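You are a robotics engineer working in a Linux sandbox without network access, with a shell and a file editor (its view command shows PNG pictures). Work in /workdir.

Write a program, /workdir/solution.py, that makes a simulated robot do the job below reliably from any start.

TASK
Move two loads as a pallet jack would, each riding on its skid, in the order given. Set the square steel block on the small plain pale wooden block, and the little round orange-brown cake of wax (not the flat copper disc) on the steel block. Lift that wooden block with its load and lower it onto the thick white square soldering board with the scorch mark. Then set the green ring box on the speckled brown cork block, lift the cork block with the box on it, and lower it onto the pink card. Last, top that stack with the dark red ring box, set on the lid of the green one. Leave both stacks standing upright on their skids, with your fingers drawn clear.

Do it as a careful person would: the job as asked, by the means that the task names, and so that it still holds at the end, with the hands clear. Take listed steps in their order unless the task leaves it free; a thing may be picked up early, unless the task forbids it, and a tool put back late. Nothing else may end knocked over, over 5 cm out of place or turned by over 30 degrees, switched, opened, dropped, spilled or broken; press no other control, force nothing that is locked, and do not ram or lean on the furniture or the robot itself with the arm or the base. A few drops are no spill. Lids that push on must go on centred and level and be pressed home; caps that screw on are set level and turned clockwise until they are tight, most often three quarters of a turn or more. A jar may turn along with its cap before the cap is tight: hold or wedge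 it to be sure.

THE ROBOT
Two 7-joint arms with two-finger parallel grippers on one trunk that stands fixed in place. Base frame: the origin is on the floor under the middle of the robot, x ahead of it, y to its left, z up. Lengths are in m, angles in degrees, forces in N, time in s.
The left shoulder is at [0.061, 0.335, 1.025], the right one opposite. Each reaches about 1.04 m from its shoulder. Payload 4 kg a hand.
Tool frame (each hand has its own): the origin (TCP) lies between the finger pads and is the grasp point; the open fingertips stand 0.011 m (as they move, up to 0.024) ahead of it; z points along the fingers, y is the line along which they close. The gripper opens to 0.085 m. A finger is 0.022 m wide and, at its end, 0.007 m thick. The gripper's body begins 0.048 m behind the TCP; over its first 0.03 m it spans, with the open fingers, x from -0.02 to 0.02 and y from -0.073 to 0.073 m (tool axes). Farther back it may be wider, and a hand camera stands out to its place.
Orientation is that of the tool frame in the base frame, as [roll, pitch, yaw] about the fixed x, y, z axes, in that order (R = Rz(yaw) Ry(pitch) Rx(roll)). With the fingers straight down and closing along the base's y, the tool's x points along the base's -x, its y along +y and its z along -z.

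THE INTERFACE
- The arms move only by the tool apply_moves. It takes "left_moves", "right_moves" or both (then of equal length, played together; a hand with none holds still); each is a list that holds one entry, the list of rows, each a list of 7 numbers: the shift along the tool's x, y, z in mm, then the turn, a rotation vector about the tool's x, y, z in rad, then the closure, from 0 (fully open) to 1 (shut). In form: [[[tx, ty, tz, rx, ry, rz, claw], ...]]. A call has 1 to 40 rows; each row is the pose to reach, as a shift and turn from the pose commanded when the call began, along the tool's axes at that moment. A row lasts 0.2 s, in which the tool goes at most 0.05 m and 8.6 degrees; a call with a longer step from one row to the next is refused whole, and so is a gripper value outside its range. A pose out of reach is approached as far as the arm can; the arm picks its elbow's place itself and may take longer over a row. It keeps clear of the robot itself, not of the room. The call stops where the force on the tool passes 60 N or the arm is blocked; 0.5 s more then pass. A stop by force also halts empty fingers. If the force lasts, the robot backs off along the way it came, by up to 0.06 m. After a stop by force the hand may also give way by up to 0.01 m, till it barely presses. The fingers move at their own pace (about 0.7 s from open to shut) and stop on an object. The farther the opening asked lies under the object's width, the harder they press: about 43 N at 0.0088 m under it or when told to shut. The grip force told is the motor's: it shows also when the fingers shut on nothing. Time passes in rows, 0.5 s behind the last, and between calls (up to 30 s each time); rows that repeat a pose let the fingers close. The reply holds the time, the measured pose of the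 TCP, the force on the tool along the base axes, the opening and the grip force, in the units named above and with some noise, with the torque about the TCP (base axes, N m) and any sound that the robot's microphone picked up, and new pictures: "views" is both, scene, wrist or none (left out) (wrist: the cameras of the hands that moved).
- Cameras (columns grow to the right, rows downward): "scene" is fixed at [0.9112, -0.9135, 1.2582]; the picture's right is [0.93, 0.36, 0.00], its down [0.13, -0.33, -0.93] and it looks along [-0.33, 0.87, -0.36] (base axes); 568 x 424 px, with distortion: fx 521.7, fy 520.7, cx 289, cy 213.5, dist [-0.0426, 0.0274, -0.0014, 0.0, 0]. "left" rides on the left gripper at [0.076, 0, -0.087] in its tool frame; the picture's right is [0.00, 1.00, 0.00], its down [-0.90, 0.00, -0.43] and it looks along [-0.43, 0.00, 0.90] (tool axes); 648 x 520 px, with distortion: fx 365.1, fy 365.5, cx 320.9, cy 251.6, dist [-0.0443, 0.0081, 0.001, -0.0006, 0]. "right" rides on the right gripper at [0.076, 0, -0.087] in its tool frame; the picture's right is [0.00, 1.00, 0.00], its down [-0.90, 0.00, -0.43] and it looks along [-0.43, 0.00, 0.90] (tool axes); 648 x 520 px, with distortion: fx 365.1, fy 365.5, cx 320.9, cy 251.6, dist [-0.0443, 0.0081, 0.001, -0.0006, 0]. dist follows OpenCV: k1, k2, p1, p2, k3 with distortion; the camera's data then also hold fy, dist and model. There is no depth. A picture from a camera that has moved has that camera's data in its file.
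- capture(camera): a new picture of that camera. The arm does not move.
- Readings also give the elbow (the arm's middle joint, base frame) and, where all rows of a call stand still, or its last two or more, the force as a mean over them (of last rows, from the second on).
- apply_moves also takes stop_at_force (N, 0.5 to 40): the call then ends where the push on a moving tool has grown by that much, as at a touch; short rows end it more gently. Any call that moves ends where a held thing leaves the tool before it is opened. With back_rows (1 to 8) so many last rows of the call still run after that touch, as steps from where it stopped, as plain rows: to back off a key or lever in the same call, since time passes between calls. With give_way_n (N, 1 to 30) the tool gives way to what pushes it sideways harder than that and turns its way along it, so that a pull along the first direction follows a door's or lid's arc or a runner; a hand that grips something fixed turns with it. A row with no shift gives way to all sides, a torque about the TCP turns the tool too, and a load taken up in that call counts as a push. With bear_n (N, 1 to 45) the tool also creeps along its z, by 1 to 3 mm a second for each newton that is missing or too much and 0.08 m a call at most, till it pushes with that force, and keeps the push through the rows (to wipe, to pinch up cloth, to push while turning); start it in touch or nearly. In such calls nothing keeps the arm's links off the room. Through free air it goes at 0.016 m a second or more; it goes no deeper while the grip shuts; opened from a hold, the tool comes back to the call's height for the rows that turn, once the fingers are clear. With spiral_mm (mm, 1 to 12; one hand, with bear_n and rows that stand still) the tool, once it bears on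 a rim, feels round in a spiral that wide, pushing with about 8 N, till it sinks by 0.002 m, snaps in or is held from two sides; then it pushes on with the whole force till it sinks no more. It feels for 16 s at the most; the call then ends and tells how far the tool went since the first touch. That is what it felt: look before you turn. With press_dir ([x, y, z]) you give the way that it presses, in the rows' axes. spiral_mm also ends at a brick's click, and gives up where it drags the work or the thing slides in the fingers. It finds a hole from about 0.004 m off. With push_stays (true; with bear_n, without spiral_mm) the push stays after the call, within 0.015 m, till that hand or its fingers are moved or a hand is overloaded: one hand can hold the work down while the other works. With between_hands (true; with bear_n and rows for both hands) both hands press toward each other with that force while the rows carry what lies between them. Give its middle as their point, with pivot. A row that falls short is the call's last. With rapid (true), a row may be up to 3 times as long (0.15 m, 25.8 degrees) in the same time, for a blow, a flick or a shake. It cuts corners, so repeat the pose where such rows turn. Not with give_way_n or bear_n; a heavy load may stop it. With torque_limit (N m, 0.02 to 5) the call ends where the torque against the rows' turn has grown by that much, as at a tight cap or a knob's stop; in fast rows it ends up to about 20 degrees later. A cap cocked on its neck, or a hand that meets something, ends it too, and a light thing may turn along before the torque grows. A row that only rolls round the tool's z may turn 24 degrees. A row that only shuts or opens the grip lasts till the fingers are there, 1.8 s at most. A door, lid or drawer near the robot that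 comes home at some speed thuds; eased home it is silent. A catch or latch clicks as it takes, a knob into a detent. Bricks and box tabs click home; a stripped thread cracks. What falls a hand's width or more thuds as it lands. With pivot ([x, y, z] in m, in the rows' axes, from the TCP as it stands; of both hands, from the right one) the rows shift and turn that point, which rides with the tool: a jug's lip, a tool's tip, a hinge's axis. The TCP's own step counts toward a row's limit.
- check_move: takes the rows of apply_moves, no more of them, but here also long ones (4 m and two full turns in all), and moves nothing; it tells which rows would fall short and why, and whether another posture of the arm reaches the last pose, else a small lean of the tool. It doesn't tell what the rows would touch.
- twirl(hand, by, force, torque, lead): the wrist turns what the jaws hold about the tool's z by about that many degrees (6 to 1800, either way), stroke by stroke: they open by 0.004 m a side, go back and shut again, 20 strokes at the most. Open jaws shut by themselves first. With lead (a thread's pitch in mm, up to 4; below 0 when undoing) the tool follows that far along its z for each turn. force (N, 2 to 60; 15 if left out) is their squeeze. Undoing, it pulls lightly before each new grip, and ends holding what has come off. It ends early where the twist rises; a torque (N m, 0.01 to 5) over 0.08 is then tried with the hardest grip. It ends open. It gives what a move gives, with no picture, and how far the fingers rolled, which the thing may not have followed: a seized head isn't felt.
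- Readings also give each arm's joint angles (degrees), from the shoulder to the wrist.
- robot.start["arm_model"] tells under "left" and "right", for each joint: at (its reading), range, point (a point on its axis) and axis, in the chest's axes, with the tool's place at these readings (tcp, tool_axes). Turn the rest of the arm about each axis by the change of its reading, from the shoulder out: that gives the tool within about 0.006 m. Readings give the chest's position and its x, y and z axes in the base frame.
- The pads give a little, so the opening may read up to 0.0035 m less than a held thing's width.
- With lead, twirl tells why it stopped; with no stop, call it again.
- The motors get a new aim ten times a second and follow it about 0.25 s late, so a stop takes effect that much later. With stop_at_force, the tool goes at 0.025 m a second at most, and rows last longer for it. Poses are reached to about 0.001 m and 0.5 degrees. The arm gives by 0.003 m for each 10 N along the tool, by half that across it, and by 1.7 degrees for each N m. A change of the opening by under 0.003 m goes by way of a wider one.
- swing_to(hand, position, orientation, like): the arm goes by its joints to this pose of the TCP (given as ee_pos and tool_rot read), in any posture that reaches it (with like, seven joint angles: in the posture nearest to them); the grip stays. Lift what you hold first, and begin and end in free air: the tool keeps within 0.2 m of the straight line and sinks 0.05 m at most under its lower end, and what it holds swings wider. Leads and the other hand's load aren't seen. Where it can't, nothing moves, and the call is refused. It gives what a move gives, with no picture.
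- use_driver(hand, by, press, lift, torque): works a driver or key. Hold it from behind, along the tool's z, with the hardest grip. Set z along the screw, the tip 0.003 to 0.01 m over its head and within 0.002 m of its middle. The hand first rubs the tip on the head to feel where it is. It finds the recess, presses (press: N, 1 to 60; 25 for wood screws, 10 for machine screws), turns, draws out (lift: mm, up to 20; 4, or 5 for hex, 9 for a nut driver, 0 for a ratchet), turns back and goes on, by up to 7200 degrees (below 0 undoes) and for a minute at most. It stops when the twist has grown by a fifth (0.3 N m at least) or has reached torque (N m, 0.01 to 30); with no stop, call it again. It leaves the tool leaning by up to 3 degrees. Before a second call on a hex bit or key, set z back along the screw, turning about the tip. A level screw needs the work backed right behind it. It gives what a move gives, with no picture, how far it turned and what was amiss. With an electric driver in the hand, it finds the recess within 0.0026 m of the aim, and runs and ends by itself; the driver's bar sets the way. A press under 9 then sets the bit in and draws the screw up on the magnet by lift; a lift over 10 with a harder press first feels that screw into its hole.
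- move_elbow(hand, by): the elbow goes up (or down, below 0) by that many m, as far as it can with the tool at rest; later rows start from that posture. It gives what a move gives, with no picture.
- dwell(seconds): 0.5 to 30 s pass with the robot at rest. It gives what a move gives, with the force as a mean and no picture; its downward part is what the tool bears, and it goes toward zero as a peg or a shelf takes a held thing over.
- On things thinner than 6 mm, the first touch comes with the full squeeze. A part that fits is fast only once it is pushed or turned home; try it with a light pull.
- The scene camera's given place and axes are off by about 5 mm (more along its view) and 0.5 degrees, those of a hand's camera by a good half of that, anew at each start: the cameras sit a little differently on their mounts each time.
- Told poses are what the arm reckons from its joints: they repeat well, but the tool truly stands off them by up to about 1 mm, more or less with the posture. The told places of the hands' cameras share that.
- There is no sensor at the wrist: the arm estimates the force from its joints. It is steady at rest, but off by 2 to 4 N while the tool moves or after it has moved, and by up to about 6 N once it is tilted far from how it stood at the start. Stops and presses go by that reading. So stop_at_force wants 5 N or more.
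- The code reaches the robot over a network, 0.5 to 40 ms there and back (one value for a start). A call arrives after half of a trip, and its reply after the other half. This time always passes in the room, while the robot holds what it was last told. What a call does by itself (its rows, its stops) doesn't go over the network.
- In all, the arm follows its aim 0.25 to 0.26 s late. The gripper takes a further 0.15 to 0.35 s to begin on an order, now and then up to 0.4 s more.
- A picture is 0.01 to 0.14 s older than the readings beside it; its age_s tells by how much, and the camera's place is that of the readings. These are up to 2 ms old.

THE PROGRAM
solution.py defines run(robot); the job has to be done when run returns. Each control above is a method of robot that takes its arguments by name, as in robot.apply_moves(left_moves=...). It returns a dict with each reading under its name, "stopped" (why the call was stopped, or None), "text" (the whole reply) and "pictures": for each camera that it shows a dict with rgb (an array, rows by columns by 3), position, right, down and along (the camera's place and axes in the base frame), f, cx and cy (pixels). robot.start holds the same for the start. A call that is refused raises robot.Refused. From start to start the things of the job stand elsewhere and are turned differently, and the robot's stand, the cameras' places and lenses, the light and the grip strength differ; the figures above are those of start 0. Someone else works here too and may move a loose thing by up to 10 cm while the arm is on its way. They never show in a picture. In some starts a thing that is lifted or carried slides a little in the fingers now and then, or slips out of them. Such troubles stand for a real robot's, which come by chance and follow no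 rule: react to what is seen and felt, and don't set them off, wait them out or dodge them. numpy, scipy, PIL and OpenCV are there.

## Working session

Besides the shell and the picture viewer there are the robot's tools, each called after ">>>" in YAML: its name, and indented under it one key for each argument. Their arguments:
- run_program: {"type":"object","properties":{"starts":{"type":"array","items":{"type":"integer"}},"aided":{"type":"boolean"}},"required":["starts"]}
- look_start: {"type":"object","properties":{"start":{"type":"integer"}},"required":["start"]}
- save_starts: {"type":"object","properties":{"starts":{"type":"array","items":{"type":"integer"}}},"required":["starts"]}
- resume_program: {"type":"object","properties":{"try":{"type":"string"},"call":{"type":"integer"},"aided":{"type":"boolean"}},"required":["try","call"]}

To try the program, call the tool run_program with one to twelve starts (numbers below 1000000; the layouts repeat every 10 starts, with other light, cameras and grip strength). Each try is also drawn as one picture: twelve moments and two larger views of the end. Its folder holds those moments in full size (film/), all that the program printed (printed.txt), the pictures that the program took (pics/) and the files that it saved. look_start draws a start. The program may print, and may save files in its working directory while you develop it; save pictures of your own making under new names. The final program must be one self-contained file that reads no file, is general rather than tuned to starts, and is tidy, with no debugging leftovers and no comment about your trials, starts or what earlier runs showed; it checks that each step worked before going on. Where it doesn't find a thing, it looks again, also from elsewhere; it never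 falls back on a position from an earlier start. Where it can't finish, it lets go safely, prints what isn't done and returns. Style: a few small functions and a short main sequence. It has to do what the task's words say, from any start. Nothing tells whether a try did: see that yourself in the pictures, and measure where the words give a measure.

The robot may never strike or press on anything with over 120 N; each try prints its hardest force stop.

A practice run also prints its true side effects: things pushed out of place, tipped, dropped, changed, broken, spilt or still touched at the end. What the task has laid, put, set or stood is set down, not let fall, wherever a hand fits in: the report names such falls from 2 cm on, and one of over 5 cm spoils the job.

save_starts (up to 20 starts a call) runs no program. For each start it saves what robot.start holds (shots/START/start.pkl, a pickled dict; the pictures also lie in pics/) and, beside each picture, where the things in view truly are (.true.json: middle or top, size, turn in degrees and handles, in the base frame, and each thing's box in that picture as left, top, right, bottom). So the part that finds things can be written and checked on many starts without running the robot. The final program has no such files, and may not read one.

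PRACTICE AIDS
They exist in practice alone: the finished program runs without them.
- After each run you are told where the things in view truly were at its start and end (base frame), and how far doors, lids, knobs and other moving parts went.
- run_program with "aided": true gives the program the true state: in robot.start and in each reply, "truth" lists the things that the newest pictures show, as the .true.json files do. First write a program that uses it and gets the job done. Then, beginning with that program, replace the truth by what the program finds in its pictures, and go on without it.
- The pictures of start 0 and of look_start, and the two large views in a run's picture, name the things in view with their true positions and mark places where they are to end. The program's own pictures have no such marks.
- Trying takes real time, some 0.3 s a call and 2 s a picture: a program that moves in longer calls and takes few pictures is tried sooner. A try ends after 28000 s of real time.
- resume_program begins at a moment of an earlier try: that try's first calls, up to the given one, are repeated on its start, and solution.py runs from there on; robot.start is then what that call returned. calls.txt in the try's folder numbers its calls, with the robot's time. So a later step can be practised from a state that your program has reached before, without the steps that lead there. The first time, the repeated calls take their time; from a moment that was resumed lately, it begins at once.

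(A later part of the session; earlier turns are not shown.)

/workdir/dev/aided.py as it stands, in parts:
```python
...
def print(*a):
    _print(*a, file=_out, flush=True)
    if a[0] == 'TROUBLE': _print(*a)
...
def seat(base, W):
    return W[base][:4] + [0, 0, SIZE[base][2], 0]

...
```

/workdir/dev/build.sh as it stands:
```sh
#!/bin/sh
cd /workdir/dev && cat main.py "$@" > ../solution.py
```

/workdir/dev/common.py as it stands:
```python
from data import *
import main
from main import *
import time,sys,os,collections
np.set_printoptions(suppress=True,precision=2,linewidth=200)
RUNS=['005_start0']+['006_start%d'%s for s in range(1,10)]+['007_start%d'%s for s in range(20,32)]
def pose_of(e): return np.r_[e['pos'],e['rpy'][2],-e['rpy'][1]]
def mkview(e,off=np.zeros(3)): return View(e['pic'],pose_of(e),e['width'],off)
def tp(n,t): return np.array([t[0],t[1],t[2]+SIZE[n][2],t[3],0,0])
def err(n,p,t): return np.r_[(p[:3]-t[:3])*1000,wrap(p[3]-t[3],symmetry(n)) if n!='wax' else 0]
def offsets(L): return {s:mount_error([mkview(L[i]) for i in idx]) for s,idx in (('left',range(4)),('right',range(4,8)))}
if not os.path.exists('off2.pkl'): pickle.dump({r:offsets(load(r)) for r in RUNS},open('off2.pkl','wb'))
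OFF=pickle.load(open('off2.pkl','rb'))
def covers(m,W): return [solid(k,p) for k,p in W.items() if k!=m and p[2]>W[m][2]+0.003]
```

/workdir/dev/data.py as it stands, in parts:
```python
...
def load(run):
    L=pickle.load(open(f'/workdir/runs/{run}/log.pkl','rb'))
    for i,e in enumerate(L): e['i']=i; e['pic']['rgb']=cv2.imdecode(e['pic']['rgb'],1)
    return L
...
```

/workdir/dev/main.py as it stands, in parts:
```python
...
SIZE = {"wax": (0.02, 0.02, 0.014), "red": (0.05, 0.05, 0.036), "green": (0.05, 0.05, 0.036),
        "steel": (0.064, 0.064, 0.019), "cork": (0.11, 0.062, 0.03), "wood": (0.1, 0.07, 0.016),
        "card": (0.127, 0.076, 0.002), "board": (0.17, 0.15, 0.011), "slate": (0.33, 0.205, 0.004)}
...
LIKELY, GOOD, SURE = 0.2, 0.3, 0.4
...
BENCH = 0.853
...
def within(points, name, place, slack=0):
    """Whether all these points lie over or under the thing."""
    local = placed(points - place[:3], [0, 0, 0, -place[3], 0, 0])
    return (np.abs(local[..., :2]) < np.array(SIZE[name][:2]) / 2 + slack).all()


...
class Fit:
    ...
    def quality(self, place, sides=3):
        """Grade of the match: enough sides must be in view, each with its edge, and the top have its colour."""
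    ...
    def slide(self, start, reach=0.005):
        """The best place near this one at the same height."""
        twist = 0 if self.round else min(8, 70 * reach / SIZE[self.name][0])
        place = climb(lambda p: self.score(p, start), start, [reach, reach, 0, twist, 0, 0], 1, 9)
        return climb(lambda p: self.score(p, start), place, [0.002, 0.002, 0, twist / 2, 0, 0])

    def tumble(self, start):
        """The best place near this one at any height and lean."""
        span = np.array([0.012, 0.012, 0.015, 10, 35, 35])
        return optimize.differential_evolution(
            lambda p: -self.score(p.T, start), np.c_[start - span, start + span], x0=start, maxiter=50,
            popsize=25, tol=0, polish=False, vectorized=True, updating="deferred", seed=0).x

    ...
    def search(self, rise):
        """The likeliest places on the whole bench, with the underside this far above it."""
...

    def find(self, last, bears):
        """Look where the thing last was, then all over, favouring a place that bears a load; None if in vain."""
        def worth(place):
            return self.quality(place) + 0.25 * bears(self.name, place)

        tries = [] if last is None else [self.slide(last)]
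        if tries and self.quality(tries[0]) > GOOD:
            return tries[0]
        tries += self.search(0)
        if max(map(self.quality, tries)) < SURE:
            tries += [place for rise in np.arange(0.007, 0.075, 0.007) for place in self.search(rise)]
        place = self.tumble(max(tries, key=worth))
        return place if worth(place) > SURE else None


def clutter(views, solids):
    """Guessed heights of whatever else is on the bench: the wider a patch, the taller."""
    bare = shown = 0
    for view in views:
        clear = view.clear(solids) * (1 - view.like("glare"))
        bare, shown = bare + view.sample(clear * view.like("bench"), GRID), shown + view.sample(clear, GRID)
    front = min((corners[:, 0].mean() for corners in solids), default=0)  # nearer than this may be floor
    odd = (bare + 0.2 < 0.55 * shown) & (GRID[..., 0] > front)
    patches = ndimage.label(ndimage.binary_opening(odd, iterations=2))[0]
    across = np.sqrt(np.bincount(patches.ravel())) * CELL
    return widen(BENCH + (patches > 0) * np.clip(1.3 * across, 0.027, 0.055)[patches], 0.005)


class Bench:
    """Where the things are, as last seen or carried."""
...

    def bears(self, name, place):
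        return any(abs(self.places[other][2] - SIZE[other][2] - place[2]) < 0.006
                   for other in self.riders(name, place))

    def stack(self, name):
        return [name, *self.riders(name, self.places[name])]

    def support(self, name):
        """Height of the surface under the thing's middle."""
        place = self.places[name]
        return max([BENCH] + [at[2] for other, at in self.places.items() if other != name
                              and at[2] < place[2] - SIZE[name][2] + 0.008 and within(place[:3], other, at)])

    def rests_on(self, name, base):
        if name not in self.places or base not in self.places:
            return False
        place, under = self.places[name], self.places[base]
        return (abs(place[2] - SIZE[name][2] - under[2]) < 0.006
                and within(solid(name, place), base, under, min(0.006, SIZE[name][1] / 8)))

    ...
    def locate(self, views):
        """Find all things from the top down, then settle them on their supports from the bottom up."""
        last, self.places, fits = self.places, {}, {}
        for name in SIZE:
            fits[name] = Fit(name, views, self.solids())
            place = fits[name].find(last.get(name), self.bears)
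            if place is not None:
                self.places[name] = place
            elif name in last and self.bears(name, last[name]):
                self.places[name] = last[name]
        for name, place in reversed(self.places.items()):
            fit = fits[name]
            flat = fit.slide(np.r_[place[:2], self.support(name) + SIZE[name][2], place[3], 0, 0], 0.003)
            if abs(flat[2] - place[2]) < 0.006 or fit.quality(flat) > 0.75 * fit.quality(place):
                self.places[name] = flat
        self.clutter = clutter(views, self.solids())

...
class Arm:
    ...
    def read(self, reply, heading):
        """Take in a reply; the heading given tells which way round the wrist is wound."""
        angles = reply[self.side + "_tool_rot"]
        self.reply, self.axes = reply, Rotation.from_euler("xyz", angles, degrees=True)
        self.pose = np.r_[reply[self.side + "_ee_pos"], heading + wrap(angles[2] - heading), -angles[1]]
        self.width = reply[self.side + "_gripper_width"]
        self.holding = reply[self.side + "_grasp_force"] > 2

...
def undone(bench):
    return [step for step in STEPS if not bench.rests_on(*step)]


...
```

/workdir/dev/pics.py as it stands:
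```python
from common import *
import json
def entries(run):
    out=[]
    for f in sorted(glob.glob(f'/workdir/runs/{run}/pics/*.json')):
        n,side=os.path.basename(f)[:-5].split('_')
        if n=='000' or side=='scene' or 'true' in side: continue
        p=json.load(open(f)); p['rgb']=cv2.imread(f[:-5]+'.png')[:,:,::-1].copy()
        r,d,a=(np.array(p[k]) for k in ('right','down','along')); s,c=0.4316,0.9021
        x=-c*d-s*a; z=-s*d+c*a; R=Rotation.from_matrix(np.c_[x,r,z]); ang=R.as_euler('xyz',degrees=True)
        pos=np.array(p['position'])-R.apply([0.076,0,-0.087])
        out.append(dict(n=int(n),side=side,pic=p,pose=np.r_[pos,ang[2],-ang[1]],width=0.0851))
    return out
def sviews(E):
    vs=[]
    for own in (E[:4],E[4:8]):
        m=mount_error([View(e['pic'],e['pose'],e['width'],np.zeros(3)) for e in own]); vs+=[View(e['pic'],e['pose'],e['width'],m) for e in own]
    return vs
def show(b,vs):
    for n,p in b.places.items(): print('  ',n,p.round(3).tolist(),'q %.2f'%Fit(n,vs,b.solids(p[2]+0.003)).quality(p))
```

```bash
cd /workdir/dev && python - <<'E'
s=open('main.py').read()
old=s[s.index("    def find(self, last, bears):"):s.index("def clutter(")]
new='''    def bears(self, place, seats):
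        return any(abs(seat[2] - place[2]) < 0.006 and within(seat[:3], self.name, place) for seat in seats)

    def find(self, last, seats):
        """Look where the thing last was, then all over and under other things' seats; None if in vain."""
        def worth(place):
            return self.quality(place) + 0.25 * self.bears(place, seats)

        tries = [] if last is None else [self.slide(last)]
        if tries and self.quality(tries[0]) > GOOD:
            return tries[0]
        tries += self.search(0)
        if max(map(self.quality, tries)) < SURE:
            tries += [place for rise in np.arange(0.007, 0.075, 0.007) for place in self.search(rise)]
            tries += [self.slide(seat) for seat in seats if seat[2] > BENCH + SIZE[self.name][2]]
        place = self.tumble(max(tries, key=worth))
        if worth(place) > SURE:
            return place
        return last if last is not None and self.bears(last, seats) else None


'''
s=s.replace(old,new)
old=s[s.index("    def bears(self, name, place):"):s.index("    def stack(self, name):")]
s=s.replace(old,'')
old=s[s.index("            place = fits[name].find(last.get(name), self.bears)"):s.index("        for name, place in reversed(self.places.items()):")]
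new='''            seats = [np.r_[at[:2], at[2] - SIZE[other][2], at[3:]] for other, at in self.places.items()]
            if (place := fits[name].find(last.get(name), seats)) is not None:
                self.places[name] = place
'''
s=s.replace(old,new)
open('main.py','w').write(s)
E
cat > t6.py <<'E'
from pics import *
for run,ns in (('009_start40',(166,)),('009_start41',(-8,))):
    E=entries(run)
    for n in ns:
        k=[e['n'] for e in E].index(n) if n>0 else len(E)+n; b=Bench(); vs=sviews(E[k:k+8]); t=time.time(); b.locate(vs); show(b,vs); print(undone(b),time.time()-t)
E
python t6.py; ./build.sh hooks.py
```

```text
   wax [0.805, -0.064, 0.918, 0.309, 0.0, 0.0] q 1.20
   red [0.782, -0.302, 0.957, -2.688, 0.0, 0.0] q 0.53
   green [0.783, -0.301, 0.921, -3.433, 0.0, 0.0] q 0.60
   steel [0.804, -0.063, 0.904, -4.582, -0.485, -0.781] q 0.52
   cork [0.785, -0.303, 0.885, -2.941, 0.0, 0.0] q 0.62
   wood [0.811, -0.069, 0.873, 177.064, 0.0, 0.0] q 0.49
   card [0.782, -0.305, 0.855, -2.448, 0.0, 0.0] q 0.42
   board [0.802, -0.065, 0.868, 176.007, 0.0, 0.0] q 0.70
   slate [0.794, -0.078, 0.857, 84.444, 0.0, 0.0] q 0.74
[('steel', 'wood'), ('wood', 'board')] 41.52399659156799
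   wax [0.749, -0.062, 0.917, 0.093, 0.0, 0.0] q 1.00
   red [0.55, -0.127, 0.957, 63.908, 0.0, 0.0] q 0.53
   green [0.549, -0.132, 0.921, 64.989, 0.0, 0.0] q 0.28
   steel [0.75, -0.063, 0.903, -3.246, 0.0, 0.0] q 0.48
   cork [0.553, -0.128, 0.885, 152.751, 0.0, 0.0] q 0.56
   wood [0.751, -0.063, 0.884, -3.789, 0.0, 0.0] q 0.49
   card [0.553, -0.129, 0.855, 153.669, 0.0, 0.0] q 0.62
   board [0.751, -0.063, 0.868, 176.05, 0.0, 0.0] q 0.66
   slate [0.742, -0.077, 0.857, 84.498, 0.0, 0.0] q 0.72
[] 54.11119890213013
```

```bash
cd /workdir/dev && python - <<'E'
s=open('main.py').read()
old=s[s.index("        return max([BENCH] + [at[2] for other, at in self.places.items() if other != name"):s.index("    def rests_on(")]
new='''        return max([BENCH] + [at[2] for other, at in self.places.items()
                              if at[2] < place[2] - 0.001 and within(place[:3], other, at)])

'''
s=s.replace(old,new)
s=s.replace("place[3], 0, 0], 0.003)","place[3], 0, 0])")
open('main.py','w').write(s)
E
python t6.py; ./build.sh hooks.py
```

```text
   wax [0.805, -0.064, 0.918, 0.309, 0.0, 0.0] q 1.20
   red [0.782, -0.302, 0.957, -2.688, 0.0, 0.0] q 0.53
   green [0.783, -0.301, 0.921, -3.433, 0.0, 0.0] q 0.60
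   steel [0.804, -0.063, 0.904, -4.582, -0.485, -0.781] q 0.52
   cork [0.785, -0.303, 0.885, -2.901, 0.0, 0.0] q 0.62
   wood [0.81, -0.068, 0.874, 177.327, 0.615, -1.118] q 0.50
   card [0.782, -0.305, 0.855, -2.448, 0.0, 0.0] q 0.42
   board [0.802, -0.065, 0.868, 175.995, 0.0, 0.0] q 0.70
   slate [0.794, -0.078, 0.857, 84.464, 0.0, 0.0] q 0.74
[('steel', 'wood'), ('wood', 'board')] 40.32124066352844
   wax [0.749, -0.062, 0.917, 0.093, 0.0, 0.0] q 1.00
   red [0.55, -0.127, 0.957, 64.258, 0.0, 0.0] q 0.52
   green [0.549, -0.132, 0.921, 65.033, 0.0, 0.0] q 0.29
   steel [0.75, -0.063, 0.903, -3.144, 0.0, 0.0] q 0.48
   cork [0.553, -0.128, 0.885, 152.751, 0.0, 0.0] q 0.56
   wood [0.751, -0.063, 0.884, -3.921, 0.0, 0.0] q 0.49
   card [0.553, -0.129, 0.855, 153.617, 0.0, 0.0] q 0.62
   board [0.751, -0.063, 0.868, 176.063, 0.0, 0.0] q 0.66
   slate [0.742, -0.077, 0.857, 84.538, 0.0, 0.0] q 0.72
[] 51.158456563949585
```

>>> run_program:
  starts: [42,43,44,45,46,47,48,49]
  aided: true

```text
start 42: the program ran to its end; ended at 327 s after 186 calls; force stops 0; side effects: none; picture: runs/010_start42/film.png
truly, at the start (base frame, m): steel bench block middle [0.505, 0.395, 0.862], turned -87.0 degrees; wooden block middle [0.604, 0.352, 0.861], turned -103.0 degrees; beeswax cake middle [0.498, 0.246, 0.86], turned 128.0 degrees; steel bench block top [0.505, 0.395, 0.872], turned -95.0 degrees; soldering board top [0.751, -0.015, 0.868], turned -90.0 degrees; ring box middle [0.577, -0.274, 0.865], turned 155.0 degrees; sanding block middle [0.54, 0.036, 0.868], turned -12.0 degrees; index card middle [0.639, -0.435, 0.854], turned 90.0 degrees; ring box middle [0.548, -0.444, 0.865], turned -126.0 degrees; green ring box lid middle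 [0.577, -0.274, 0.885], turned to -0.0 degrees (shut 0.0, open 95.0); copper blank middle [0.57, -0.36, 0.854], turned -90.0 degrees; red ring box lid middle [0.548, -0.444, 0.885], turned to -0.0 degrees (shut 0.0, open 95.0); small cup middle [0.736, 0.182, 0.866], turned -90.0 degrees; polishing point middle [0.759, 0.15, 0.86], turned -82.0 degrees; soldering board middle [0.751, -0.015, 0.862], turned -94.0 degrees; slate tile middle [0.742, -0.028, 0.855], turned -96.0 degrees
truly, at the end (base frame, m): steel bench block middle [0.751, -0.014, 0.893], turned 176.0 degrees; wooden block middle [0.748, -0.015, 0.876], turned 176.0 degrees; beeswax cake middle [0.753, -0.013, 0.91], turned 49.0 degrees; steel bench block top [0.751, -0.014, 0.903], turned 168.0 degrees; soldering board top [0.751, -0.015, 0.868], turned -90.0 degrees; ring box middle [0.64, -0.437, 0.897], turned 90.0 degrees; sanding block middle [0.637, -0.438, 0.87], turned -90.0 degrees; index card middle [0.639, -0.435, 0.854], turned 90.0 degrees; ring box middle [0.641, -0.435, 0.933], turned -90.0 degrees; green ring box lid middle [0.64, -0.437, 0.917], turned to -0.0 degrees (shut 0.0, open 95.0); red ring box lid middle [0.641, -0.435, 0.953], turned to -0.0 degrees (shut 0.0, open 95.0); copper blank middle [0.57, -0.36, 0.854], turned -90.0 degrees; copper tongs middle [0.541, -0.595, 0.858], turned -90.0 degrees; tongs leg middle [0.56, -0.589, 0.858], turned to -0.0 degrees (shut 0.0, open 10.0); bottle cap middle [0.7, -0.655, 0.979], turned -90.0 degrees; quench bowl middle [0.76, -0.39, 0.878], turned -90.0 degrees
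truly, parts that move: green ring box lid turns from 0 (shut) to 95 (open) degrees: -0 at the start, -0 to -0 on the way, -0 at the end; red ring box lid turns from 0 (shut) to 95 (open) degrees: -0 at the start, -0 to -0 on the way, -0 at the end; tongs leg turns from 0 (shut) to 10 (open) degrees: -0 at the start, -0 to -0 on the way, -0 at the end; findings box catch turns from 0 (shut) to 80 (open) degrees: -0 at the start, -0 to -0 on the way, -0 at the end; igniter button slides from 0 (shut) to 5 (open) mm: -0 at the start, -0 to -0 on the way, -0 at the end
Looking again: the way onto the steel is not as it should be.
Both stacks stand in place.

start 43: the program ran to its end; ended at 312 s after 176 calls; force stops 0; side effects: none; picture: runs/010_start43/film.png
truly, at the start (base frame, m): steel bench block middle [0.574, 0.343, 0.862], turned -47.0 degrees; wooden block middle [0.679, 0.151, 0.861], turned -83.0 degrees; beeswax cake middle [0.707, 0.368, 0.86], turned 177.0 degrees; steel bench block top [0.574, 0.343, 0.872], turned -55.0 degrees; soldering board top [0.801, -0.065, 0.868], turned -90.0 degrees; ring box middle [0.622, -0.185, 0.865], turned -111.0 degrees; sanding block middle [0.577, 0.021, 0.868], turned 77.0 degrees; index card middle [0.71, -0.29, 0.854], turned 0.0 degrees; ring box middle [0.615, -0.339, 0.865], turned -12.0 degrees; green ring box lid middle [0.622, -0.185, 0.885], turned to -0.0 degrees (shut 0.0, open 95.0); red ring box lid middle [0.615, -0.339, 0.885], turned to -0.0 degrees (shut 0.0, open 95.0); copper blank middle [0.62, -0.41, 0.854], turned -90.0 degrees; small cup middle [0.786, 0.132, 0.866], turned -90.0 degrees
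truly, at the end (base frame, m): steel bench block middle [0.8, -0.065, 0.893], turned -5.0 degrees; wooden block middle [0.801, -0.063, 0.876], turned -5.0 degrees; beeswax cake middle [0.801, -0.065, 0.91], turned -114.0 degrees; steel bench block top [0.8, -0.065, 0.903], turned -13.0 degrees; soldering board top [0.801, -0.065, 0.868], turned -90.0 degrees; ring box middle [0.713, -0.288, 0.897], turned -180.0 degrees; sanding block middle [0.71, -0.288, 0.87], turned 0.0 degrees; index card middle [0.71, -0.29, 0.854], turned 0.0 degrees; ring box middle [0.712, -0.288, 0.933], turned 0.0 degrees; green ring box lid middle [0.713, -0.288, 0.917], turned to -0.0 degrees (shut 0.0, open 95.0); copper blank middle [0.62, -0.41, 0.854], turned -90.0 degrees; red ring box lid middle [0.712, -0.288, 0.953], turned to -0.0 degrees (shut 0.0, open 95.0); copper tongs middle [0.591, -0.645, 0.858], turned -90.0 degrees; tongs leg middle [0.61, -0.639, 0.858], turned to -0.0 degrees (shut 0.0, open 10.0); quench bowl middle [0.81, -0.44, 0.878], turned -90.0 degrees; bottle cap middle [0.75, -0.705, 0.979], turned -90.0 degrees
truly, parts that move: green ring box lid turns from 0 (shut) to 95 (open) degrees: -0 at the start, -0 to 2.5 on the way, -0 at the end; red ring box lid turns from 0 (shut) to 95 (open) degrees: -0 at the start, -0 to -0 on the way, -0 at the end; tongs leg turns from 0 (shut) to 10 (open) degrees: -0 at the start, -0 to -0 on the way, -0 at the end; findings box catch turns from 0 (shut) to 80 (open) degrees: -0 at the start, -0 to -0 on the way, -0 at the end; gas slider slides from 0 (shut) to 8 (open) mm: 0 at the start, 0 to 0 on the way, 0 at the end; findings box lid turns from 0 (shut) to 100 (open) degrees: -0 at the start, -0 to -0 on the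 way, -0 at the end; igniter button slides from 0 (shut) to 5 (open) mm: -0 at the start, -0 to -0 on the way, -0 at the end
Looking again: the right hand did not arrive: stopped in row 7 (right hand): the held thing left the tool; the commanded pose is now the measured one.
Both stacks stand in place.

start 44: the program ran to its end; ended at 270 s after 148 calls; force stops 0; side effects: none; picture: runs/010_start44/film.png
truly, at the start (base frame, m): steel bench block middle [0.722, 0.441, 0.862], turned 94.0 degrees; wooden block middle [0.717, 0.24, 0.861], turned -117.0 degrees; beeswax cake middle [0.634, 0.248, 0.86], turned 2.0 degrees; steel bench block top [0.722, 0.441, 0.872], turned 86.0 degrees; soldering board top [0.801, -0.115, 0.868], turned -90.0 degrees; ring box middle [0.556, -0.189, 0.865], turned -68.0 degrees; sanding block middle [0.588, -0.092, 0.868], turned -172.0 degrees; index card middle [0.692, -0.338, 0.854], turned -172.0 degrees; ring box middle [0.684, -0.447, 0.865], turned 114.0 degrees; green ring box lid middle [0.556, -0.189, 0.885], turned to -0.0 degrees (shut 0.0, open 95.0); small cup middle [0.786, 0.082, 0.866], turned -90.0 degrees; copper blank middle [0.62, -0.46, 0.854], turned -90.0 degrees; red ring box lid middle [0.684, -0.447, 0.885], turned to -0.0 degrees (shut 0.0, open 95.0)
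truly, at the end (base frame, m): steel bench block middle [0.803, -0.113, 0.893], turned -4.0 degrees; wooden block middle [0.802, -0.114, 0.876], turned 177.0 degrees; beeswax cake middle [0.803, -0.113, 0.91], turned -62.0 degrees; steel bench block top [0.803, -0.113, 0.903], turned -12.0 degrees; soldering board top [0.801, -0.115, 0.868], turned -90.0 degrees; ring box middle [0.691, -0.336, 0.897], turned -82.0 degrees; sanding block middle [0.695, -0.338, 0.87], turned -173.0 degrees; index card middle [0.692, -0.338, 0.854], turned -172.0 degrees; ring box middle [0.692, -0.337, 0.933], turned 97.0 degrees; green ring box lid middle [0.691, -0.336, 0.917], turned to -0.0 degrees (shut 0.0, open 95.0); red ring box lid middle [0.692, -0.337, 0.953], turned to -0.0 degrees (shut 0.0, open 95.0); copper blank middle [0.62, -0.46, 0.854], turned -90.0 degrees; copper tongs middle [0.591, -0.695, 0.858], turned -90.0 degrees; tongs leg middle [0.61, -0.689, 0.858], turned to -0.0 degrees (shut 0.0, open 10.0); quench bowl middle [0.81, -0.49, 0.878], turned -90.0 degrees; bottle cap middle [0.75, -0.755, 0.979], turned -90.0 degrees
truly, parts that move: green ring box lid turns from 0 (shut) to 95 (open) degrees: -0 at the start, -0 to -0 on the way, -0 at the end; red ring box lid turns from 0 (shut) to 95 (open) degrees: -0 at the start, -0 to -0 on the way, -0 at the end; findings box catch turns from 0 (shut) to 80 (open) degrees: -0 at the start, -0 to -0 on the way, -0 at the end; tongs leg turns from 0 (shut) to 10 (open) degrees: -0 at the start, -0 to -0 on the way, -0 at the end; findings box lid turns from 0 (shut) to 100 (open) degrees: -0 at the start, -0 to -0 on the way, -0 at the end; igniter button slides from 0 (shut) to 5 (open) mm: -0 at the start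, -0 to -0 on the way, -0 at the end
Both stacks stand in place.

start 45: the program ran to its end; ended at 317 s after 173 calls; force stops 0; side effects: none; picture: runs/010_start45/film.png
truly, at the start (base frame, m): steel bench block middle [0.799, 0.216, 0.862], turned 154.0 degrees; wooden block middle [0.631, 0.184, 0.861], turned 43.0 degrees; beeswax cake middle [0.71, 0.338, 0.86], turned 164.0 degrees; steel bench block top [0.799, 0.216, 0.872], turned 146.0 degrees; soldering board top [0.801, -0.065, 0.868], turned -90.0 degrees; ring box middle [0.613, -0.218, 0.865], turned -75.0 degrees; sanding block middle [0.591, -0.113, 0.868], turned 93.0 degrees; index card middle [0.767, -0.328, 0.854], turned -3.0 degrees; ring box middle [0.557, -0.499, 0.865], turned -76.0 degrees; green ring box lid middle [0.613, -0.218, 0.885], turned to -0.0 degrees (shut 0.0, open 95.0); copper blank middle [0.62, -0.41, 0.854], turned -90.0 degrees; red ring box lid middle [0.557, -0.499, 0.885], turned to -0.0 degrees (shut 0.0, open 95.0)
truly, at the end (base frame, m): steel bench block middle [0.802, -0.064, 0.893], turned 85.0 degrees; wooden block middle [0.801, -0.063, 0.876], turned -5.0 degrees; beeswax cake middle [0.802, -0.063, 0.91], turned 114.0 degrees; steel bench block top [0.802, -0.064, 0.903], turned 77.0 degrees; soldering board top [0.801, -0.065, 0.868], turned -90.0 degrees; ring box middle [0.768, -0.329, 0.897], turned -94.0 degrees; sanding block middle [0.767, -0.326, 0.87], turned -4.0 degrees; index card middle [0.767, -0.328, 0.854], turned -3.0 degrees; ring box middle [0.767, -0.327, 0.933], turned -94.0 degrees; green ring box lid middle [0.768, -0.329, 0.917], turned to -0.0 degrees (shut 0.0, open 95.0); copper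 blank middle [0.62, -0.41, 0.854], turned -90.0 degrees; red ring box lid middle [0.767, -0.327, 0.953], turned to -0.0 degrees (shut 0.0, open 95.0); copper tongs middle [0.591, -0.645, 0.858], turned -90.0 degrees; tongs leg middle [0.61, -0.639, 0.858], turned to -0.0 degrees (shut 0.0, open 10.0); quench bowl middle [0.81, -0.44, 0.878], turned -90.0 degrees
truly, parts that move: green ring box lid turns from 0 (shut) to 95 (open) degrees: -0 at the start, -0 to -0 on the way, -0 at the end; red ring box lid turns from 0 (shut) to 95 (open) degrees: -0 at the start, -0 to -0 on the way, -0 at the end; tongs leg turns from 0 (shut) to 10 (open) degrees: -0 at the start, -0 to -0 on the way, -0 at the end; findings box catch turns from 0 (shut) to 80 (open) degrees: -0 at the start, -0 to -0 on the way, -0 at the end; findings box lid turns from 0 (shut) to 100 (open) degrees: -0 at the start, -0 to -0 on the way, -0 at the end; igniter button slides from 0 (shut) to 5 (open) mm: -0 at the start, -0 to -0 on the way, -0 at the end
Looking again: the steel is not as it should be.
Both stacks stand in place.

start 46: the program ran to its end; ended at 296 s after 172 calls; force stops 0; side effects: none; picture: runs/010_start46/film.png
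truly, at the start (base frame, m): steel bench block middle [0.695, 0.39, 0.862], turned -141.0 degrees; wooden block middle [0.652, 0.225, 0.861], turned 89.0 degrees; beeswax cake middle [0.751, 0.303, 0.86], turned 29.0 degrees; steel bench block top [0.695, 0.39, 0.872], turned -149.0 degrees; soldering board top [0.751, -0.015, 0.868], turned -90.0 degrees; ring box middle [0.519, -0.352, 0.865], turned 65.0 degrees; sanding block middle [0.564, 0.005, 0.868], turned -67.0 degrees; index card middle [0.561, -0.128, 0.856], turned -166.0 degrees; ring box middle [0.653, -0.328, 0.865], turned 153.0 degrees; green ring box lid middle [0.519, -0.352, 0.885], turned to -0.0 degrees (shut 0.0, open 95.0); copper blank middle [0.57, -0.36, 0.854], turned -90.0 degrees; red ring box lid middle [0.653, -0.328, 0.885], turned to -0.0 degrees (shut 0.0, open 95.0)
truly, at the end (base frame, m): steel bench block middle [0.751, -0.013, 0.893], turned -94.0 degrees; wooden block middle [0.754, -0.013, 0.876], turned 176.0 degrees; beeswax cake middle [0.751, -0.014, 0.91], turned 113.0 degrees; steel bench block top [0.751, -0.013, 0.903], turned -102.0 degrees; soldering board top [0.751, -0.015, 0.868], turned -90.0 degrees; ring box middle [0.561, -0.126, 0.898], turned 14.0 degrees; sanding block middle [0.559, -0.126, 0.871], turned -167.0 degrees; index card middle [0.561, -0.126, 0.856], turned -168.0 degrees; ring box middle [0.561, -0.126, 0.934], turned -166.0 degrees; green ring box lid middle [0.561, -0.126, 0.918], turned to -0.0 degrees (shut 0.0, open 95.0); copper blank middle [0.57, -0.36, 0.854], turned -90.0 degrees; red ring box lid middle [0.561, -0.126, 0.954], turned to -0.0 degrees (shut 0.0, open 95.0); copper tongs middle [0.541, -0.595, 0.858],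 turned -90.0 degrees; tongs leg middle [0.56, -0.589, 0.858], turned to -0.0 degrees (shut 0.0, open 10.0); bottle cap middle [0.7, -0.655, 0.979], turned -90.0 degrees; quench bowl middle [0.76, -0.39, 0.878], turned -90.0 degrees
truly, parts that move: green ring box lid turns from 0 (shut) to 95 (open) degrees: -0 at the start, -0 to 0.1 on the way, -0 at the end; red ring box lid turns from 0 (shut) to 95 (open) degrees: -0 at the start, -0 to -0 on the way, -0 at the end; tongs leg turns from 0 (shut) to 10 (open) degrees: -0 at the start, -0 to -0 on the way, -0 at the end; findings box catch turns from 0 (shut) to 80 (open) degrees: -0 at the start, -0 to -0 on the way, -0 at the end; igniter button slides from 0 (shut) to 5 (open) mm: -0 at the start, -0 to -0 on the way, -0 at the end; findings box lid turns from 0 (shut) to 100 (open) degrees: -0 at the start, -0 to -0 on the way, -0 at the end
Looking again: the green is not as it should be.
Both stacks stand in place.

start 47: the program ran to its end; ended at 269 s after 150 calls; force stops 0; side effects: none; picture: runs/010_start47/film.png
truly, at the start (base frame, m): steel bench block middle [0.523, 0.316, 0.862], turned -170.0 degrees; wooden block middle [0.665, 0.284, 0.861], turned 37.0 degrees; beeswax cake middle [0.655, 0.117, 0.86], turned -17.0 degrees; steel bench block top [0.523, 0.316, 0.872], turned -178.0 degrees; soldering board top [0.751, -0.065, 0.868], turned -90.0 degrees; ring box middle [0.583, -0.007, 0.865], turned -88.0 degrees; sanding block middle [0.544, 0.098, 0.868], turned -152.0 degrees; index card middle [0.651, -0.293, 0.856], turned -160.0 degrees; ring box middle [0.523, -0.095, 0.865], turned 165.0 degrees; green ring box lid middle [0.583, -0.007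, 0.885], turned to -0.0 degrees (shut 0.0, open 95.0); red ring box lid middle [0.523, -0.095, 0.885], turned to -0.0 degrees (shut 0.0, open 95.0); copper blank middle [0.57, -0.41, 0.854], turned -90.0 degrees; small cup middle [0.736, 0.132, 0.866], turned -90.0 degrees; slate tile middle [0.742, -0.078, 0.855], turned -96.0 degrees; soldering board middle [0.751, -0.065, 0.862], turned -94.0 degrees
truly, at the end (base frame, m): steel bench block middle [0.752, -0.061, 0.893], turned 177.0 degrees; wooden block middle [0.751, -0.063, 0.876], turned -4.0 degrees; beeswax cake middle [0.753, -0.061, 0.91], turned -50.0 degrees; steel bench block top [0.752, -0.061, 0.903], turned 169.0 degrees; soldering board top [0.751, -0.065, 0.868], turned -90.0 degrees; ring box middle [0.651, -0.289, 0.899], turned -70.0 degrees; sanding block middle [0.651, -0.292, 0.871], turned -160.0 degrees; index card middle [0.651, -0.294, 0.856], turned -161.0 degrees; ring box middle [0.651, -0.289, 0.934], turned -159.0 degrees; green ring box lid middle [0.651, -0.29, 0.918], turned to -0.0 degrees (shut 0.0, open 95.0); red ring box lid middle [0.65, -0.289, 0.954], turned to -0.0 degrees (shut 0.0, open 95.0); copper blank middle [0.57, -0.41, 0.854], turned -90.0 degrees; copper tongs middle [0.541, -0.645, 0.858], turned -90.0 degrees; tongs leg middle [0.56, -0.639, 0.858], turned to -0.0 degrees (shut 0.0, open 10.0); bottle cap middle [0.7, -0.705, 0.979], turned -90.0 degrees; quench bowl middle [0.76, -0.44, 0.878], turned -90.0 degrees
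truly, parts that move: green ring box lid turns from 0 (shut) to 95 (open) degrees: -0 at the start, -0 to -0 on the way, -0 at the end; red ring box lid turns from 0 (shut) to 95 (open) degrees: -0 at the start, -0 to -0 on the way, -0 at the end; tongs leg turns from 0 (shut) to 10 (open) degrees: -0 at the start, -0 to -0 on the way, -0 at the end; findings box catch turns from 0 (shut) to 80 (open) degrees: -0 at the start, -0 to -0 on the way, -0 at the end; igniter button slides from 0 (shut) to 5 (open) mm: -0 at the start, -0 to -0 on the way, -0 at the end; findings box lid turns from 0 (shut) to 100 (open) degrees: -0 at the start, -0 to -0 on the way, -0 at the end
Both stacks stand in place.

start 48: the program ran to its end; ended at 309 s after 173 calls; force stops 0; side effects: none; picture: runs/010_start48/film.png
truly, at the start (base frame, m): steel bench block middle [0.603, 0.445, 0.862], turned -157.0 degrees; wooden block middle [0.67, 0.184, 0.861], turned -110.0 degrees; beeswax cake middle [0.839, 0.364, 0.86], turned 81.0 degrees; steel bench block top [0.603, 0.445, 0.872], turned -165.0 degrees; soldering board top [0.801, -0.065, 0.868], turned -90.0 degrees; ring box middle [0.551, -0.133, 0.865], turned -85.0 degrees; sanding block middle [0.594, -0.015, 0.868], turned 87.0 degrees; index card middle [0.628, -0.492, 0.854], turned 177.0 degrees; ring box middle [0.632, -0.196, 0.865], turned -125.0 degrees; green ring box lid middle [0.551, -0.133, 0.885], turned to -0.0 degrees (shut 0.0, open 95.0); red ring box lid middle [0.632, -0.196, 0.885], turned to -0.0 degrees (shut 0.0, open 95.0); copper blank middle [0.62, -0.41, 0.854], turned -90.0 degrees
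truly, at the end (base frame, m): steel bench block middle [0.801, -0.065, 0.893], turned 86.0 degrees; wooden block middle [0.801, -0.066, 0.876], turned 176.0 degrees; beeswax cake middle [0.8, -0.065, 0.91], turned 3.0 degrees; steel bench block top [0.801, -0.065, 0.903], turned 78.0 degrees; soldering board top [0.801, -0.065, 0.868], turned -90.0 degrees; ring box middle [0.629, -0.494, 0.897], turned 176.0 degrees; sanding block middle [0.626, -0.493, 0.87], turned -4.0 degrees; index card middle [0.628, -0.492, 0.854], turned 177.0 degrees; ring box middle [0.629, -0.494, 0.933], turned -95.0 degrees; green ring box lid middle [0.629, -0.494, 0.917], turned to -0.0 degrees (shut 0.0, open 95.0); red ring box lid middle [0.629, -0.494, 0.953], turned to -0.0 degrees (shut 0.0, open 95.0); copper blank middle [0.62, -0.41, 0.854], turned -90.0 degrees; copper tongs middle [0.591, -0.645, 0.858], turned -90.0 degrees; tongs leg middle [0.61, -0.639, 0.858], turned to -0.0 degrees (shut 0.0, open 10.0); quench bowl middle [0.81, -0.44, 0.878], turned -90.0 degrees; bottle cap middle [0.75, -0.705, 0.979], turned -90.0 degrees
truly, parts that move: green ring box lid turns from 0 (shut) to 95 (open) degrees: -0 at the start, -0 to -0 on the way, -0 at the end; red ring box lid turns from 0 (shut) to 95 (open) degrees: -0 at the start, -0 to -0 on the way, -0 at the end; tongs leg turns from 0 (shut) to 10 (open) degrees: -0 at the start, -0 to -0 on the way, -0 at the end; findings box catch turns from 0 (shut) to 80 (open) degrees: -0 at the start, -0 to -0 on the way, -0 at the end; igniter button slides from 0 (shut) to 5 (open) mm: -0 at the start, -0 to -0 on the way, -0 at the end; findings box lid turns from 0 (shut) to 100 (open) degrees: -0 at the start, -0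 to -0 on the way, -0 at the end
Looking again: the steel is not as it should be.
Both stacks stand in place.

start 49: the program ran to its end; ended at 270 s after 148 calls; force stops 0; side effects: none; picture: runs/010_start49/film.png
truly, at the start (base frame, m): steel bench block middle [0.794, 0.258, 0.862], turned 165.0 degrees; wooden block middle [0.627, 0.065, 0.861], turned 54.0 degrees; beeswax cake middle [0.87, 0.139, 0.86], turned -133.0 degrees; steel bench block top [0.794, 0.258, 0.872], turned 157.0 degrees; soldering board top [0.851, -0.115, 0.868], turned -90.0 degrees; ring box middle [0.603, -0.192, 0.865], turned 74.0 degrees; sanding block middle [0.628, -0.047, 0.868], turned 175.0 degrees; index card middle [0.829, -0.348, 0.856], turned -29.0 degrees; ring box middle [0.678, -0.376, 0.865], turned 9.0 degrees; green ring box lid middle [0.603, -0.192, 0.885], turned to -0.0 degrees (shut 0.0, open 95.0); red ring box lid middle [0.678, -0.376, 0.885], turned to -0.0 degrees (shut 0.0, open 95.0)
truly, at the end (base frame, m): steel bench block middle [0.853, -0.116, 0.893], turned 85.0 degrees; wooden block middle [0.853, -0.116, 0.876], turned -4.0 degrees; beeswax cake middle [0.852, -0.116, 0.91], turned 163.0 degrees; steel bench block top [0.853, -0.116, 0.903], turned 77.0 degrees; soldering board top [0.851, -0.115, 0.868], turned -90.0 degrees; ring box middle [0.831, -0.35, 0.898], turned 61.0 degrees; sanding block middle [0.833, -0.351, 0.871], turned 151.0 degrees; index card middle [0.829, -0.349, 0.856], turned -28.0 degrees; ring box middle [0.831, -0.351, 0.934], turned -30.0 degrees; green ring box lid middle [0.831, -0.351, 0.918], turned to -0.0 degrees (shut 0.0, open 95.0); copper blank middle [0.67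, -0.46, 0.854], turned -90.0 degrees; red ring box lid middle [0.832, -0.352, 0.954], turned to -0.0 degrees (shut 0.0, open 95.0); copper tongs middle [0.641, -0.695, 0.858], turned -90.0 degrees; tongs leg middle [0.66, -0.689, 0.858], turned to -0.0 degrees (shut 0.0, open 10.0); quench bowl middle [0.86, -0.49, 0.878], turned -90.0 degrees; bottle cap middle [0.8, -0.755, 0.979], turned -90.0 degrees
truly, parts that move: green ring box lid turns from 0 (shut) to 95 (open) degrees: -0 at the start, -0 to -0 on the way, -0 at the end; red ring box lid turns from 0 (shut) to 95 (open) degrees: -0 at the start, -0 to -0 on the way, -0 at the end; tongs leg turns from 0 (shut) to 10 (open) degrees: -0 at the start, -0 to -0 on the way, -0 at the end; findings box catch turns from 0 (shut) to 80 (open) degrees: -0 at the start, -0 to -0 on the way, -0 at the end; findings box lid turns from 0 (shut) to 100 (open) degrees: -0 at the start, -0 to -0 on the way, -0 at the end; igniter button slides from 0 (shut) to 5 (open) mm: -0 at the start, -0 to -0 on the way, -0 at the end
Both stacks stand in place.
```

```bash
cd /workdir/dev; cat > stats.py <<'E'
import sys,glob,re,pickle,collections,numpy as np
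G=collections.defaultdict(list); Q=collections.defaultdict(list)
for pat in sys.argv[1:]:
  for d in sorted(glob.glob('/workdir/runs/'+pat)):
    L=open(d+'/debug.txt').read().split('\n'); tags=[e['tag'] for e in pickle.load(open(d+'/log.pkl','rb'))]
    step=None;k=0;last=None;loc=0
    for l in L:
        w=l.split()
        if len(w)<2: continue
        if w[1]=='PLAN': step=w[2].strip("[',]"); k=0
        if w[1]=='LOCATE': loc+=1
        if w[1]=='grade':
            i=int(w[2])
            if i!=last: k+=1; last=i
            tag=tags[i].split(); tag=tag[1] if tag[0]=='confirm' else tag[0]
            e=re.search(r'err \[(.*)\]',l); e=np.abs(np.array(e.group(1).split(),float)[:2]).max() if e else -1
            G[(step,tag+(str(k) if tag=='take' else ''),w[3])].append((float(w[4]),e,d[-10:],i))
        if w[1]=='found':
            e=re.search(r'err \[(.*)\]',l); e=np.abs(np.array(e.group(1).split(),float)).max() if e else -1
            Q[(w[2],loc>1)].append((float(re.search(r' q (\S+)',l).group(1)),e,d[-10:]))
for k,v in sorted(G.items()):
    ok=sorted(x[0] for x in v if x[1]<8); bad=[x[0] for x in v if x[1]>=8]
    print(*k,'n',len(ok),'low',ok[:3],'med',ok[len(ok)//2] if ok else '', 'maxerr',max([x[1] for x in v if x[1]<8],default=0),'absent',bad or '')
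for k,v in sorted(Q.items()): print(*k,'qmin',sorted(x[0] for x in v)[:2],'errmax',sorted(x[1] for x in v)[-2:])
E
python stats.py '010*' '008*' | sed 's/np.float64//g'; grep -B7 -A8 "TROUBLE" ../runs/010_start42/debug.txt | cut -c1-190
```

```text
cork check green n 9 low [0.48, 0.53, 0.54] med 0.6 maxerr 2.3 absent 
cork deliver card n 6 low [0.8, 0.8, 0.84] med 0.86 maxerr 2.8 absent 
cork take1 green n 10 low [0.54, 0.6, 0.64] med 0.66 maxerr 1.5 absent 
cork take2 cork n 10 low [0.23, 0.31, 0.33] med 0.42 maxerr 3.3 absent 
cork take2 green n 10 low [0.52, 0.53, 0.55] med 0.63 maxerr 1.5 absent 
cork take3 cork n 10 low [0.27, 0.32, 0.33] med 0.48 maxerr 3.3 absent 
cork take3 green n 10 low [0.06, 0.24, 0.33] med 0.4 maxerr 1.5 absent 
green check green n 18 low [0.5, 0.51, 0.54] med 0.65 maxerr 2.9 absent 
green deliver cork n 9 low [0.43, 0.51, 0.52] med 0.71 maxerr 3.3 absent 
green take1 green n 11 low [0.51, 0.61, 0.61] med 0.71 maxerr 1.5 absent 
green take2 green n 10 low [0.5, 0.52, 0.53] med 0.58 maxerr 1.5 absent [0.0]
green take3 green n 9 low [0.33, 0.35, 0.43] med 0.48 maxerr 1.5 absent [0.0]
red check red n 18 low [0.45, 0.49, 0.52] med 0.63 maxerr 2.3 absent 
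red deliver green n 6 low [0.37, 0.42, 0.44] med 0.48 maxerr 2.3 absent 
red take1 red n 9 low [0.56, 0.62, 0.63] med 0.69 maxerr 2.1 absent 
red take2 red n 9 low [0.49, 0.53, 0.54] med 0.55 maxerr 2.1 absent 
red take3 red n 9 low [0.38, 0.41, 0.43] med 0.5 maxerr 2.1 absent 
steel check steel n 9 low [0.49, 0.54, 0.55] med 0.59 maxerr 1.6 absent 
steel deliver wood n 9 low [0.24, 0.44, 0.45] med 0.48 maxerr 3.0 absent 
steel take1 steel n 11 low [0.47, 0.47, 0.53] med 0.58 maxerr 1.5 absent 
steel take2 steel n 9 low [0.37, 0.47, 0.53] med 0.54 maxerr 1.5 absent [-0.01, -0.0]
steel take3 steel n 9 low [0.33, 0.47, 0.5] med 0.51 maxerr 1.5 absent 
wax check wax n 9 low [0.89, 0.99, 1.01] med 1.03 maxerr 1.6 absent 
wax deliver steel n 10 low [0.2, 0.23, 0.33] med 0.53 maxerr 2.6 absent 
wax take1 wax n 10 low [0.5, 0.6, 0.66] med 0.81 maxerr 2.1 absent 
wax take2 wax n 10 low [0.25, 0.31, 0.31] med 0.4 maxerr 2.1 absent 
wax take3 wax n 10 low [0.24, 0.35, 0.4] med 0.44 maxerr 2.1 absent 
wood check steel n 9 low [0.5, 0.52, 0.52] med 0.54 maxerr 2.5 absent 
wood check wax n 9 low [1.42, 1.44, 1.45] med 1.47 maxerr 2.2 absent 
wood deliver board n 9 low [0.65, 0.66, 0.74] med 0.79 maxerr 2.8 absent 
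wood take1 steel n 11 low [0.41, 0.48, 0.58] med 0.6 maxerr 1.7 absent 
wood take1 wax n 11 low [1.05, 1.16, 1.21] med 1.31 maxerr 1.7 absent 
wood take2 steel n 11 low [0.37, 0.42, 0.43] med 0.52 maxerr 1.7 absent 
wood take2 wax n 11 low [1.02, 1.03, 1.12] med 1.23 maxerr 1.7 absent 
wood take2 wood n 11 low [0.21, 0.23, 0.44] med 0.56 maxerr 2.8 absent 
wood take3 steel n 11 low [0.29, 0.34, 0.43] med 0.47 maxerr 1.7 absent 
wood take3 wax n 11 low [0.84, 1.0, 1.13] med 1.24 maxerr 1.7 absent 
wood take3 wood n 11 low [0.18, 0.27, 0.28] med 0.32 maxerr 2.8 absent 
board False qmin [0.51, 0.54] errmax [(1.9), (2.1)]
board True qmin [0.43, 0.46] errmax [(2.5), (2.8)]
card False qmin [0.57, 0.58] errmax [(2.4), (2.8)]
card True qmin [0.17, 0.4] errmax [(2.8), (3.1)]
cork False qmin [0.41, 0.42] errmax [(3.0), (3.0)]
cork True qmin [0.33, 0.46] errmax [(3.3), (4.3)]
green False qmin [0.41, 0.51] errmax [(1.8), (2.9)]
green True qmin [0.0, 0.0] errmax [(3.0), (3.3)]
red False qmin [0.51, 0.53] errmax [(1.9), (2.7)]
red True qmin [0.31, 0.35] errmax [(2.8), (3.3)]
slate False qmin [0.43, 0.47] errmax [(2.0), (3.0)]
slate True qmin [0.44, 0.46] errmax [(2.0), (2.4)]
steel False qmin [0.51, 0.56] errmax [(2.4), (2.9)]
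steel True qmin [0.41, 0.41] errmax [(2.2), (2.6)]
wax False qmin [0.56, 0.7] errmax [(2.7), (3.1)]
wax True qmin [0.71, 0.74] errmax [(2.5), (2.9)]
wood False qmin [0.5, 0.51] errmax [(2.6), (3.0)]
wood True qmin [0.39, 0.39] errmax [(2.8), (4.7)]
  89.5   grade 15 wax 0.40  err [-0.2  1.7  0. ] 0
  89.5    grip 0.0180 0.0199 4.1 [-0.9, 3.5, -0.3]
  92.8    move l [ 0.498  0.247  0.912  0.4   -0.   ] off [ 0.3 -0.3 -0.4] F [-1.4, 3.0, -0.6] w 0.0199 3.6   
  95.7    move l [ 0.605  0.355  0.935  1.8   -0.   ] off [ 1.2 -0.4 -0.3] F [-1.2, 0.5, -0.9] w 0.0199 3.8 zmax 0.935  
  95.7   grade 16 steel 0.20  err [0.1 0.5 0.5] 0
  96.9    move l [ 0.605  0.355  0.935  1.8   -0.   ] off [-0.1 -0.1 -0. ] F [-1.3, 1.0, -1.9] w 0.0199 4.0   
  99.8    move l [ 0.497  0.248  0.913  0.3   -0.   ] off [-0.8 -0.   0.4] F [1.0, 2.6, -0.7] w 0.0199 3.3 zmax 0.935  
  99.8 TROUBLE the way onto the steel is not as it should be
 101.6    move l [ 0.498  0.248  0.909  0.4   -0.   ] off [ 0.6  0.2 -0.1] F [-0.2, 3.9, 0.5] w 0.0199 3.2   
 104.9    move l [ 0.497  0.248  0.894  0.4   -0.   ] off [-0.4  0.2  0. ] F [-0.6, 2.6, -0.7] w 0.0199 3.6   
 108.2    move l [0.497 0.248 0.88  0.4   0.1  ] off [ 0.2 -0.1  1.6] F [0.6, 2.9, 3.4] w 0.0199 3.4   
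 110.1    move l [ 0.497  0.248  0.877  0.4   -0.   ] off [ 0.   0.2 13.6] F [0.6, 3.8, 2.4] w 0.0199 4.3  stopped in row 7 (left hand): the force on the tool changed by as much as w 
 111.2    move l [0.498 0.248 0.882 0.4   0.1  ] off [ 0.5 -0.6 -0.2] F [-0.8, 3.0, -0.7] w 0.0199 3.5   
 113.5    move l [ 0.497  0.248  0.877  0.4   -0.   ] off [-1.2  0.6 13.6] F [-0.7, 1.4, 0.2] w 0.0199 3.4  stopped in row 9 (left hand): the force on the tool changed by as much as w 
 113.5    grip 0.0359 0.0355 0.2 [-0.6, 1.4, -0.2]
 117.9    move l [ 0.497  0.248  1.022  0.4   -0.   ] off [ 0.  -0.4 -0.5] F [0.1, 3.5, -0.4] w 0.0355 0.1   
```

```bash
cd /workdir/runs; for d in 010* 008*; do echo -n "$d wax: "; grep -A3 "grip 0.0180" $d/debug.txt | head -4| awk '/grip/{printf "%s %s | ",$4,$5} /move/{for(i=1;i<=NF;i++) if($i=="w") printf "%s ",$(i+2)}'; echo -n " steel "; grep -m1 "grip 0.0520" $d/debug.txt | awk '{printf "%s",$5}';  echo -n " box "; grep -m1 "grip 0.0440" $d/debug.txt | awk '{print $5}'; done; grep -h -m2 "w 0.0[12]" 007*/debug.txt | grep -o "w 0.0[12][0-9]* [0-9.]*" | tr '\n' ' '; grep -E "found (cork|green|card|red|wood) .* q 0.([0-3]|4[0-2])" 010*/debug.txt | cut -c1-150
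```

```text
010_start42 wax: 0.0199 4.1 | 3.6 3.8  steel 34.0 box 0.0
010_start43 wax: 0.0196 4.8 | 4.8 5.2  steel 42.0 box 0.1
010_start44 wax: 0.0198 2.8 | 2.1 2.4  steel 22.8 box 0.0
010_start45 wax: 0.0196 2.4 | 2.9 2.7  steel 24.8 box 0.1
010_start46 wax: 0.0196 5.5 | 5.7 5.1  steel 41.0 box 0.1
010_start47 wax: 0.0196 4.4 | 4.2 3.6  steel 29.9 box 0.0
010_start48 wax: 0.0196 5.0 | 5.6 5.3  steel 44.0 box 0.1
010_start49 wax: 0.0196 3.8 | 4.1 3.9  steel 26.2 box 0.1
008_start20 wax: 0.0196 7.8 | 8.2 7.6  steel 30.9 box 0.1
w 0.0196 6.1 w 0.0196 6.0 w 0.0196 2.9 w 0.0196 3.6 w 0.0195 3.4 w 0.0195 4.0 w 0.0195 2.6 w 0.0195 2.4 w 0.0196 4.0 w 0.0196 4.2 w 0.0197 4.6 w 0.0197 3.8 w 0.0195 4.3 w 0.0195 3.7 w 0.0199 6.9 w 0.0199 7.9 w 0.0195 5.9 w 0.0195 5.8 w 0.0195 6.0 w 0.0195 6.2 w 0.0195 7.3 w 0.0195 8.1 w 0.0196 5.0 w 0.0196 5.9 010_start42/debug.txt: 327.4    found green [ 0.639 -0.436  0.921  0.379  0.     0.   ] q 0.00 err [-1.2  1.4  0. ] 0
010_start42/debug.txt: 327.4    found wood [ 0.747 -0.014  0.884 -4.013  0.     0.   ] q 0.39 err [-0.9  0.6  0. ] -0
010_start42/debug.txt: 327.4    found card [ 0.637 -0.435  0.855 90.028  0.     0.   ] q 0.40 err [-1.8 -0.2  0. ] 0
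010_start43/debug.txt: 224.8    found green [ 0.577  0.024  0.919 77.723  0.     0.   ] q 0.35 err [-1.5 -0.5  0. ] 1
010_start43/debug.txt: 224.8    found wood [  0.801  -0.061   0.884 174.897   0.      0.   ] q 0.39 err [-0.4  2.2  0. ] -0
010_start43/debug.txt: 311.9    found wood [  0.801  -0.058   0.884 175.006   0.      0.   ] q 0.41 err [0.2 4.7 0. ] 0
010_start43/debug.txt: 311.9    found card [ 0.71  -0.287  0.855  0.119  0.     0.   ] q 0.17 err [-0.5  2.8  0. ] 0
010_start44/debug.txt:  42.0    found green [ 0.557 -0.189  0.889 22.24   0.     0.   ] q 0.41 err [ 0.5 -0.4  0. ] 0
010_start44/debug.txt:  42.0    found cork [ 0.586 -0.09   0.883  9.319  0.     0.   ] q 0.41 err [-2.2  1.9  0. ] 1
010_start44/debug.txt: 269.5    found red [ 0.692 -0.336  0.957  7.267  0.     0.   ] q 0.37 err [0.4 1.1 0. ] 0
010_start44/debug.txt: 269.5    found wood [ 0.802 -0.113  0.884 -3.437  0.     0.   ] q 0.41 err [-0.3  1.3  0. ] -0
010_start46/debug.txt: 296.0    found green [ 0.56  -0.125  0.921 12.861  0.     0.   ] q 0.41 err [-1.1  1.3 -1. ] -1
010_start47/debug.txt: 269.2    found red [  0.651  -0.286   0.957 110.936   0.      0.   ] q 0.31 err [-0.4  3.3 -1. ] -0
010_start48/debug.txt: 309.1    found green [  0.628  -0.494   0.921 -93.964   0.      0.   ] q 0.00 err [-1.4 -0.3  0. ] 0
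010_start49/debug.txt: 269.5    found red [  0.833  -0.351   0.957 -29.742   0.      0.   ] q 0.35 err [ 2.5  0.3 -1. ] 0
010_start49/debug.txt: 269.5    found cork [  0.829  -0.348   0.885 150.377   0.      0.   ] q 0.33 err [-4.3  2.6 -1. ] -1
010_start49/debug.txt: 269.5    found wood [ 0.851 -0.115  0.884 -3.952  0.     0.   ] q 0.39 err [-2.1  1.3  0. ] 0
```

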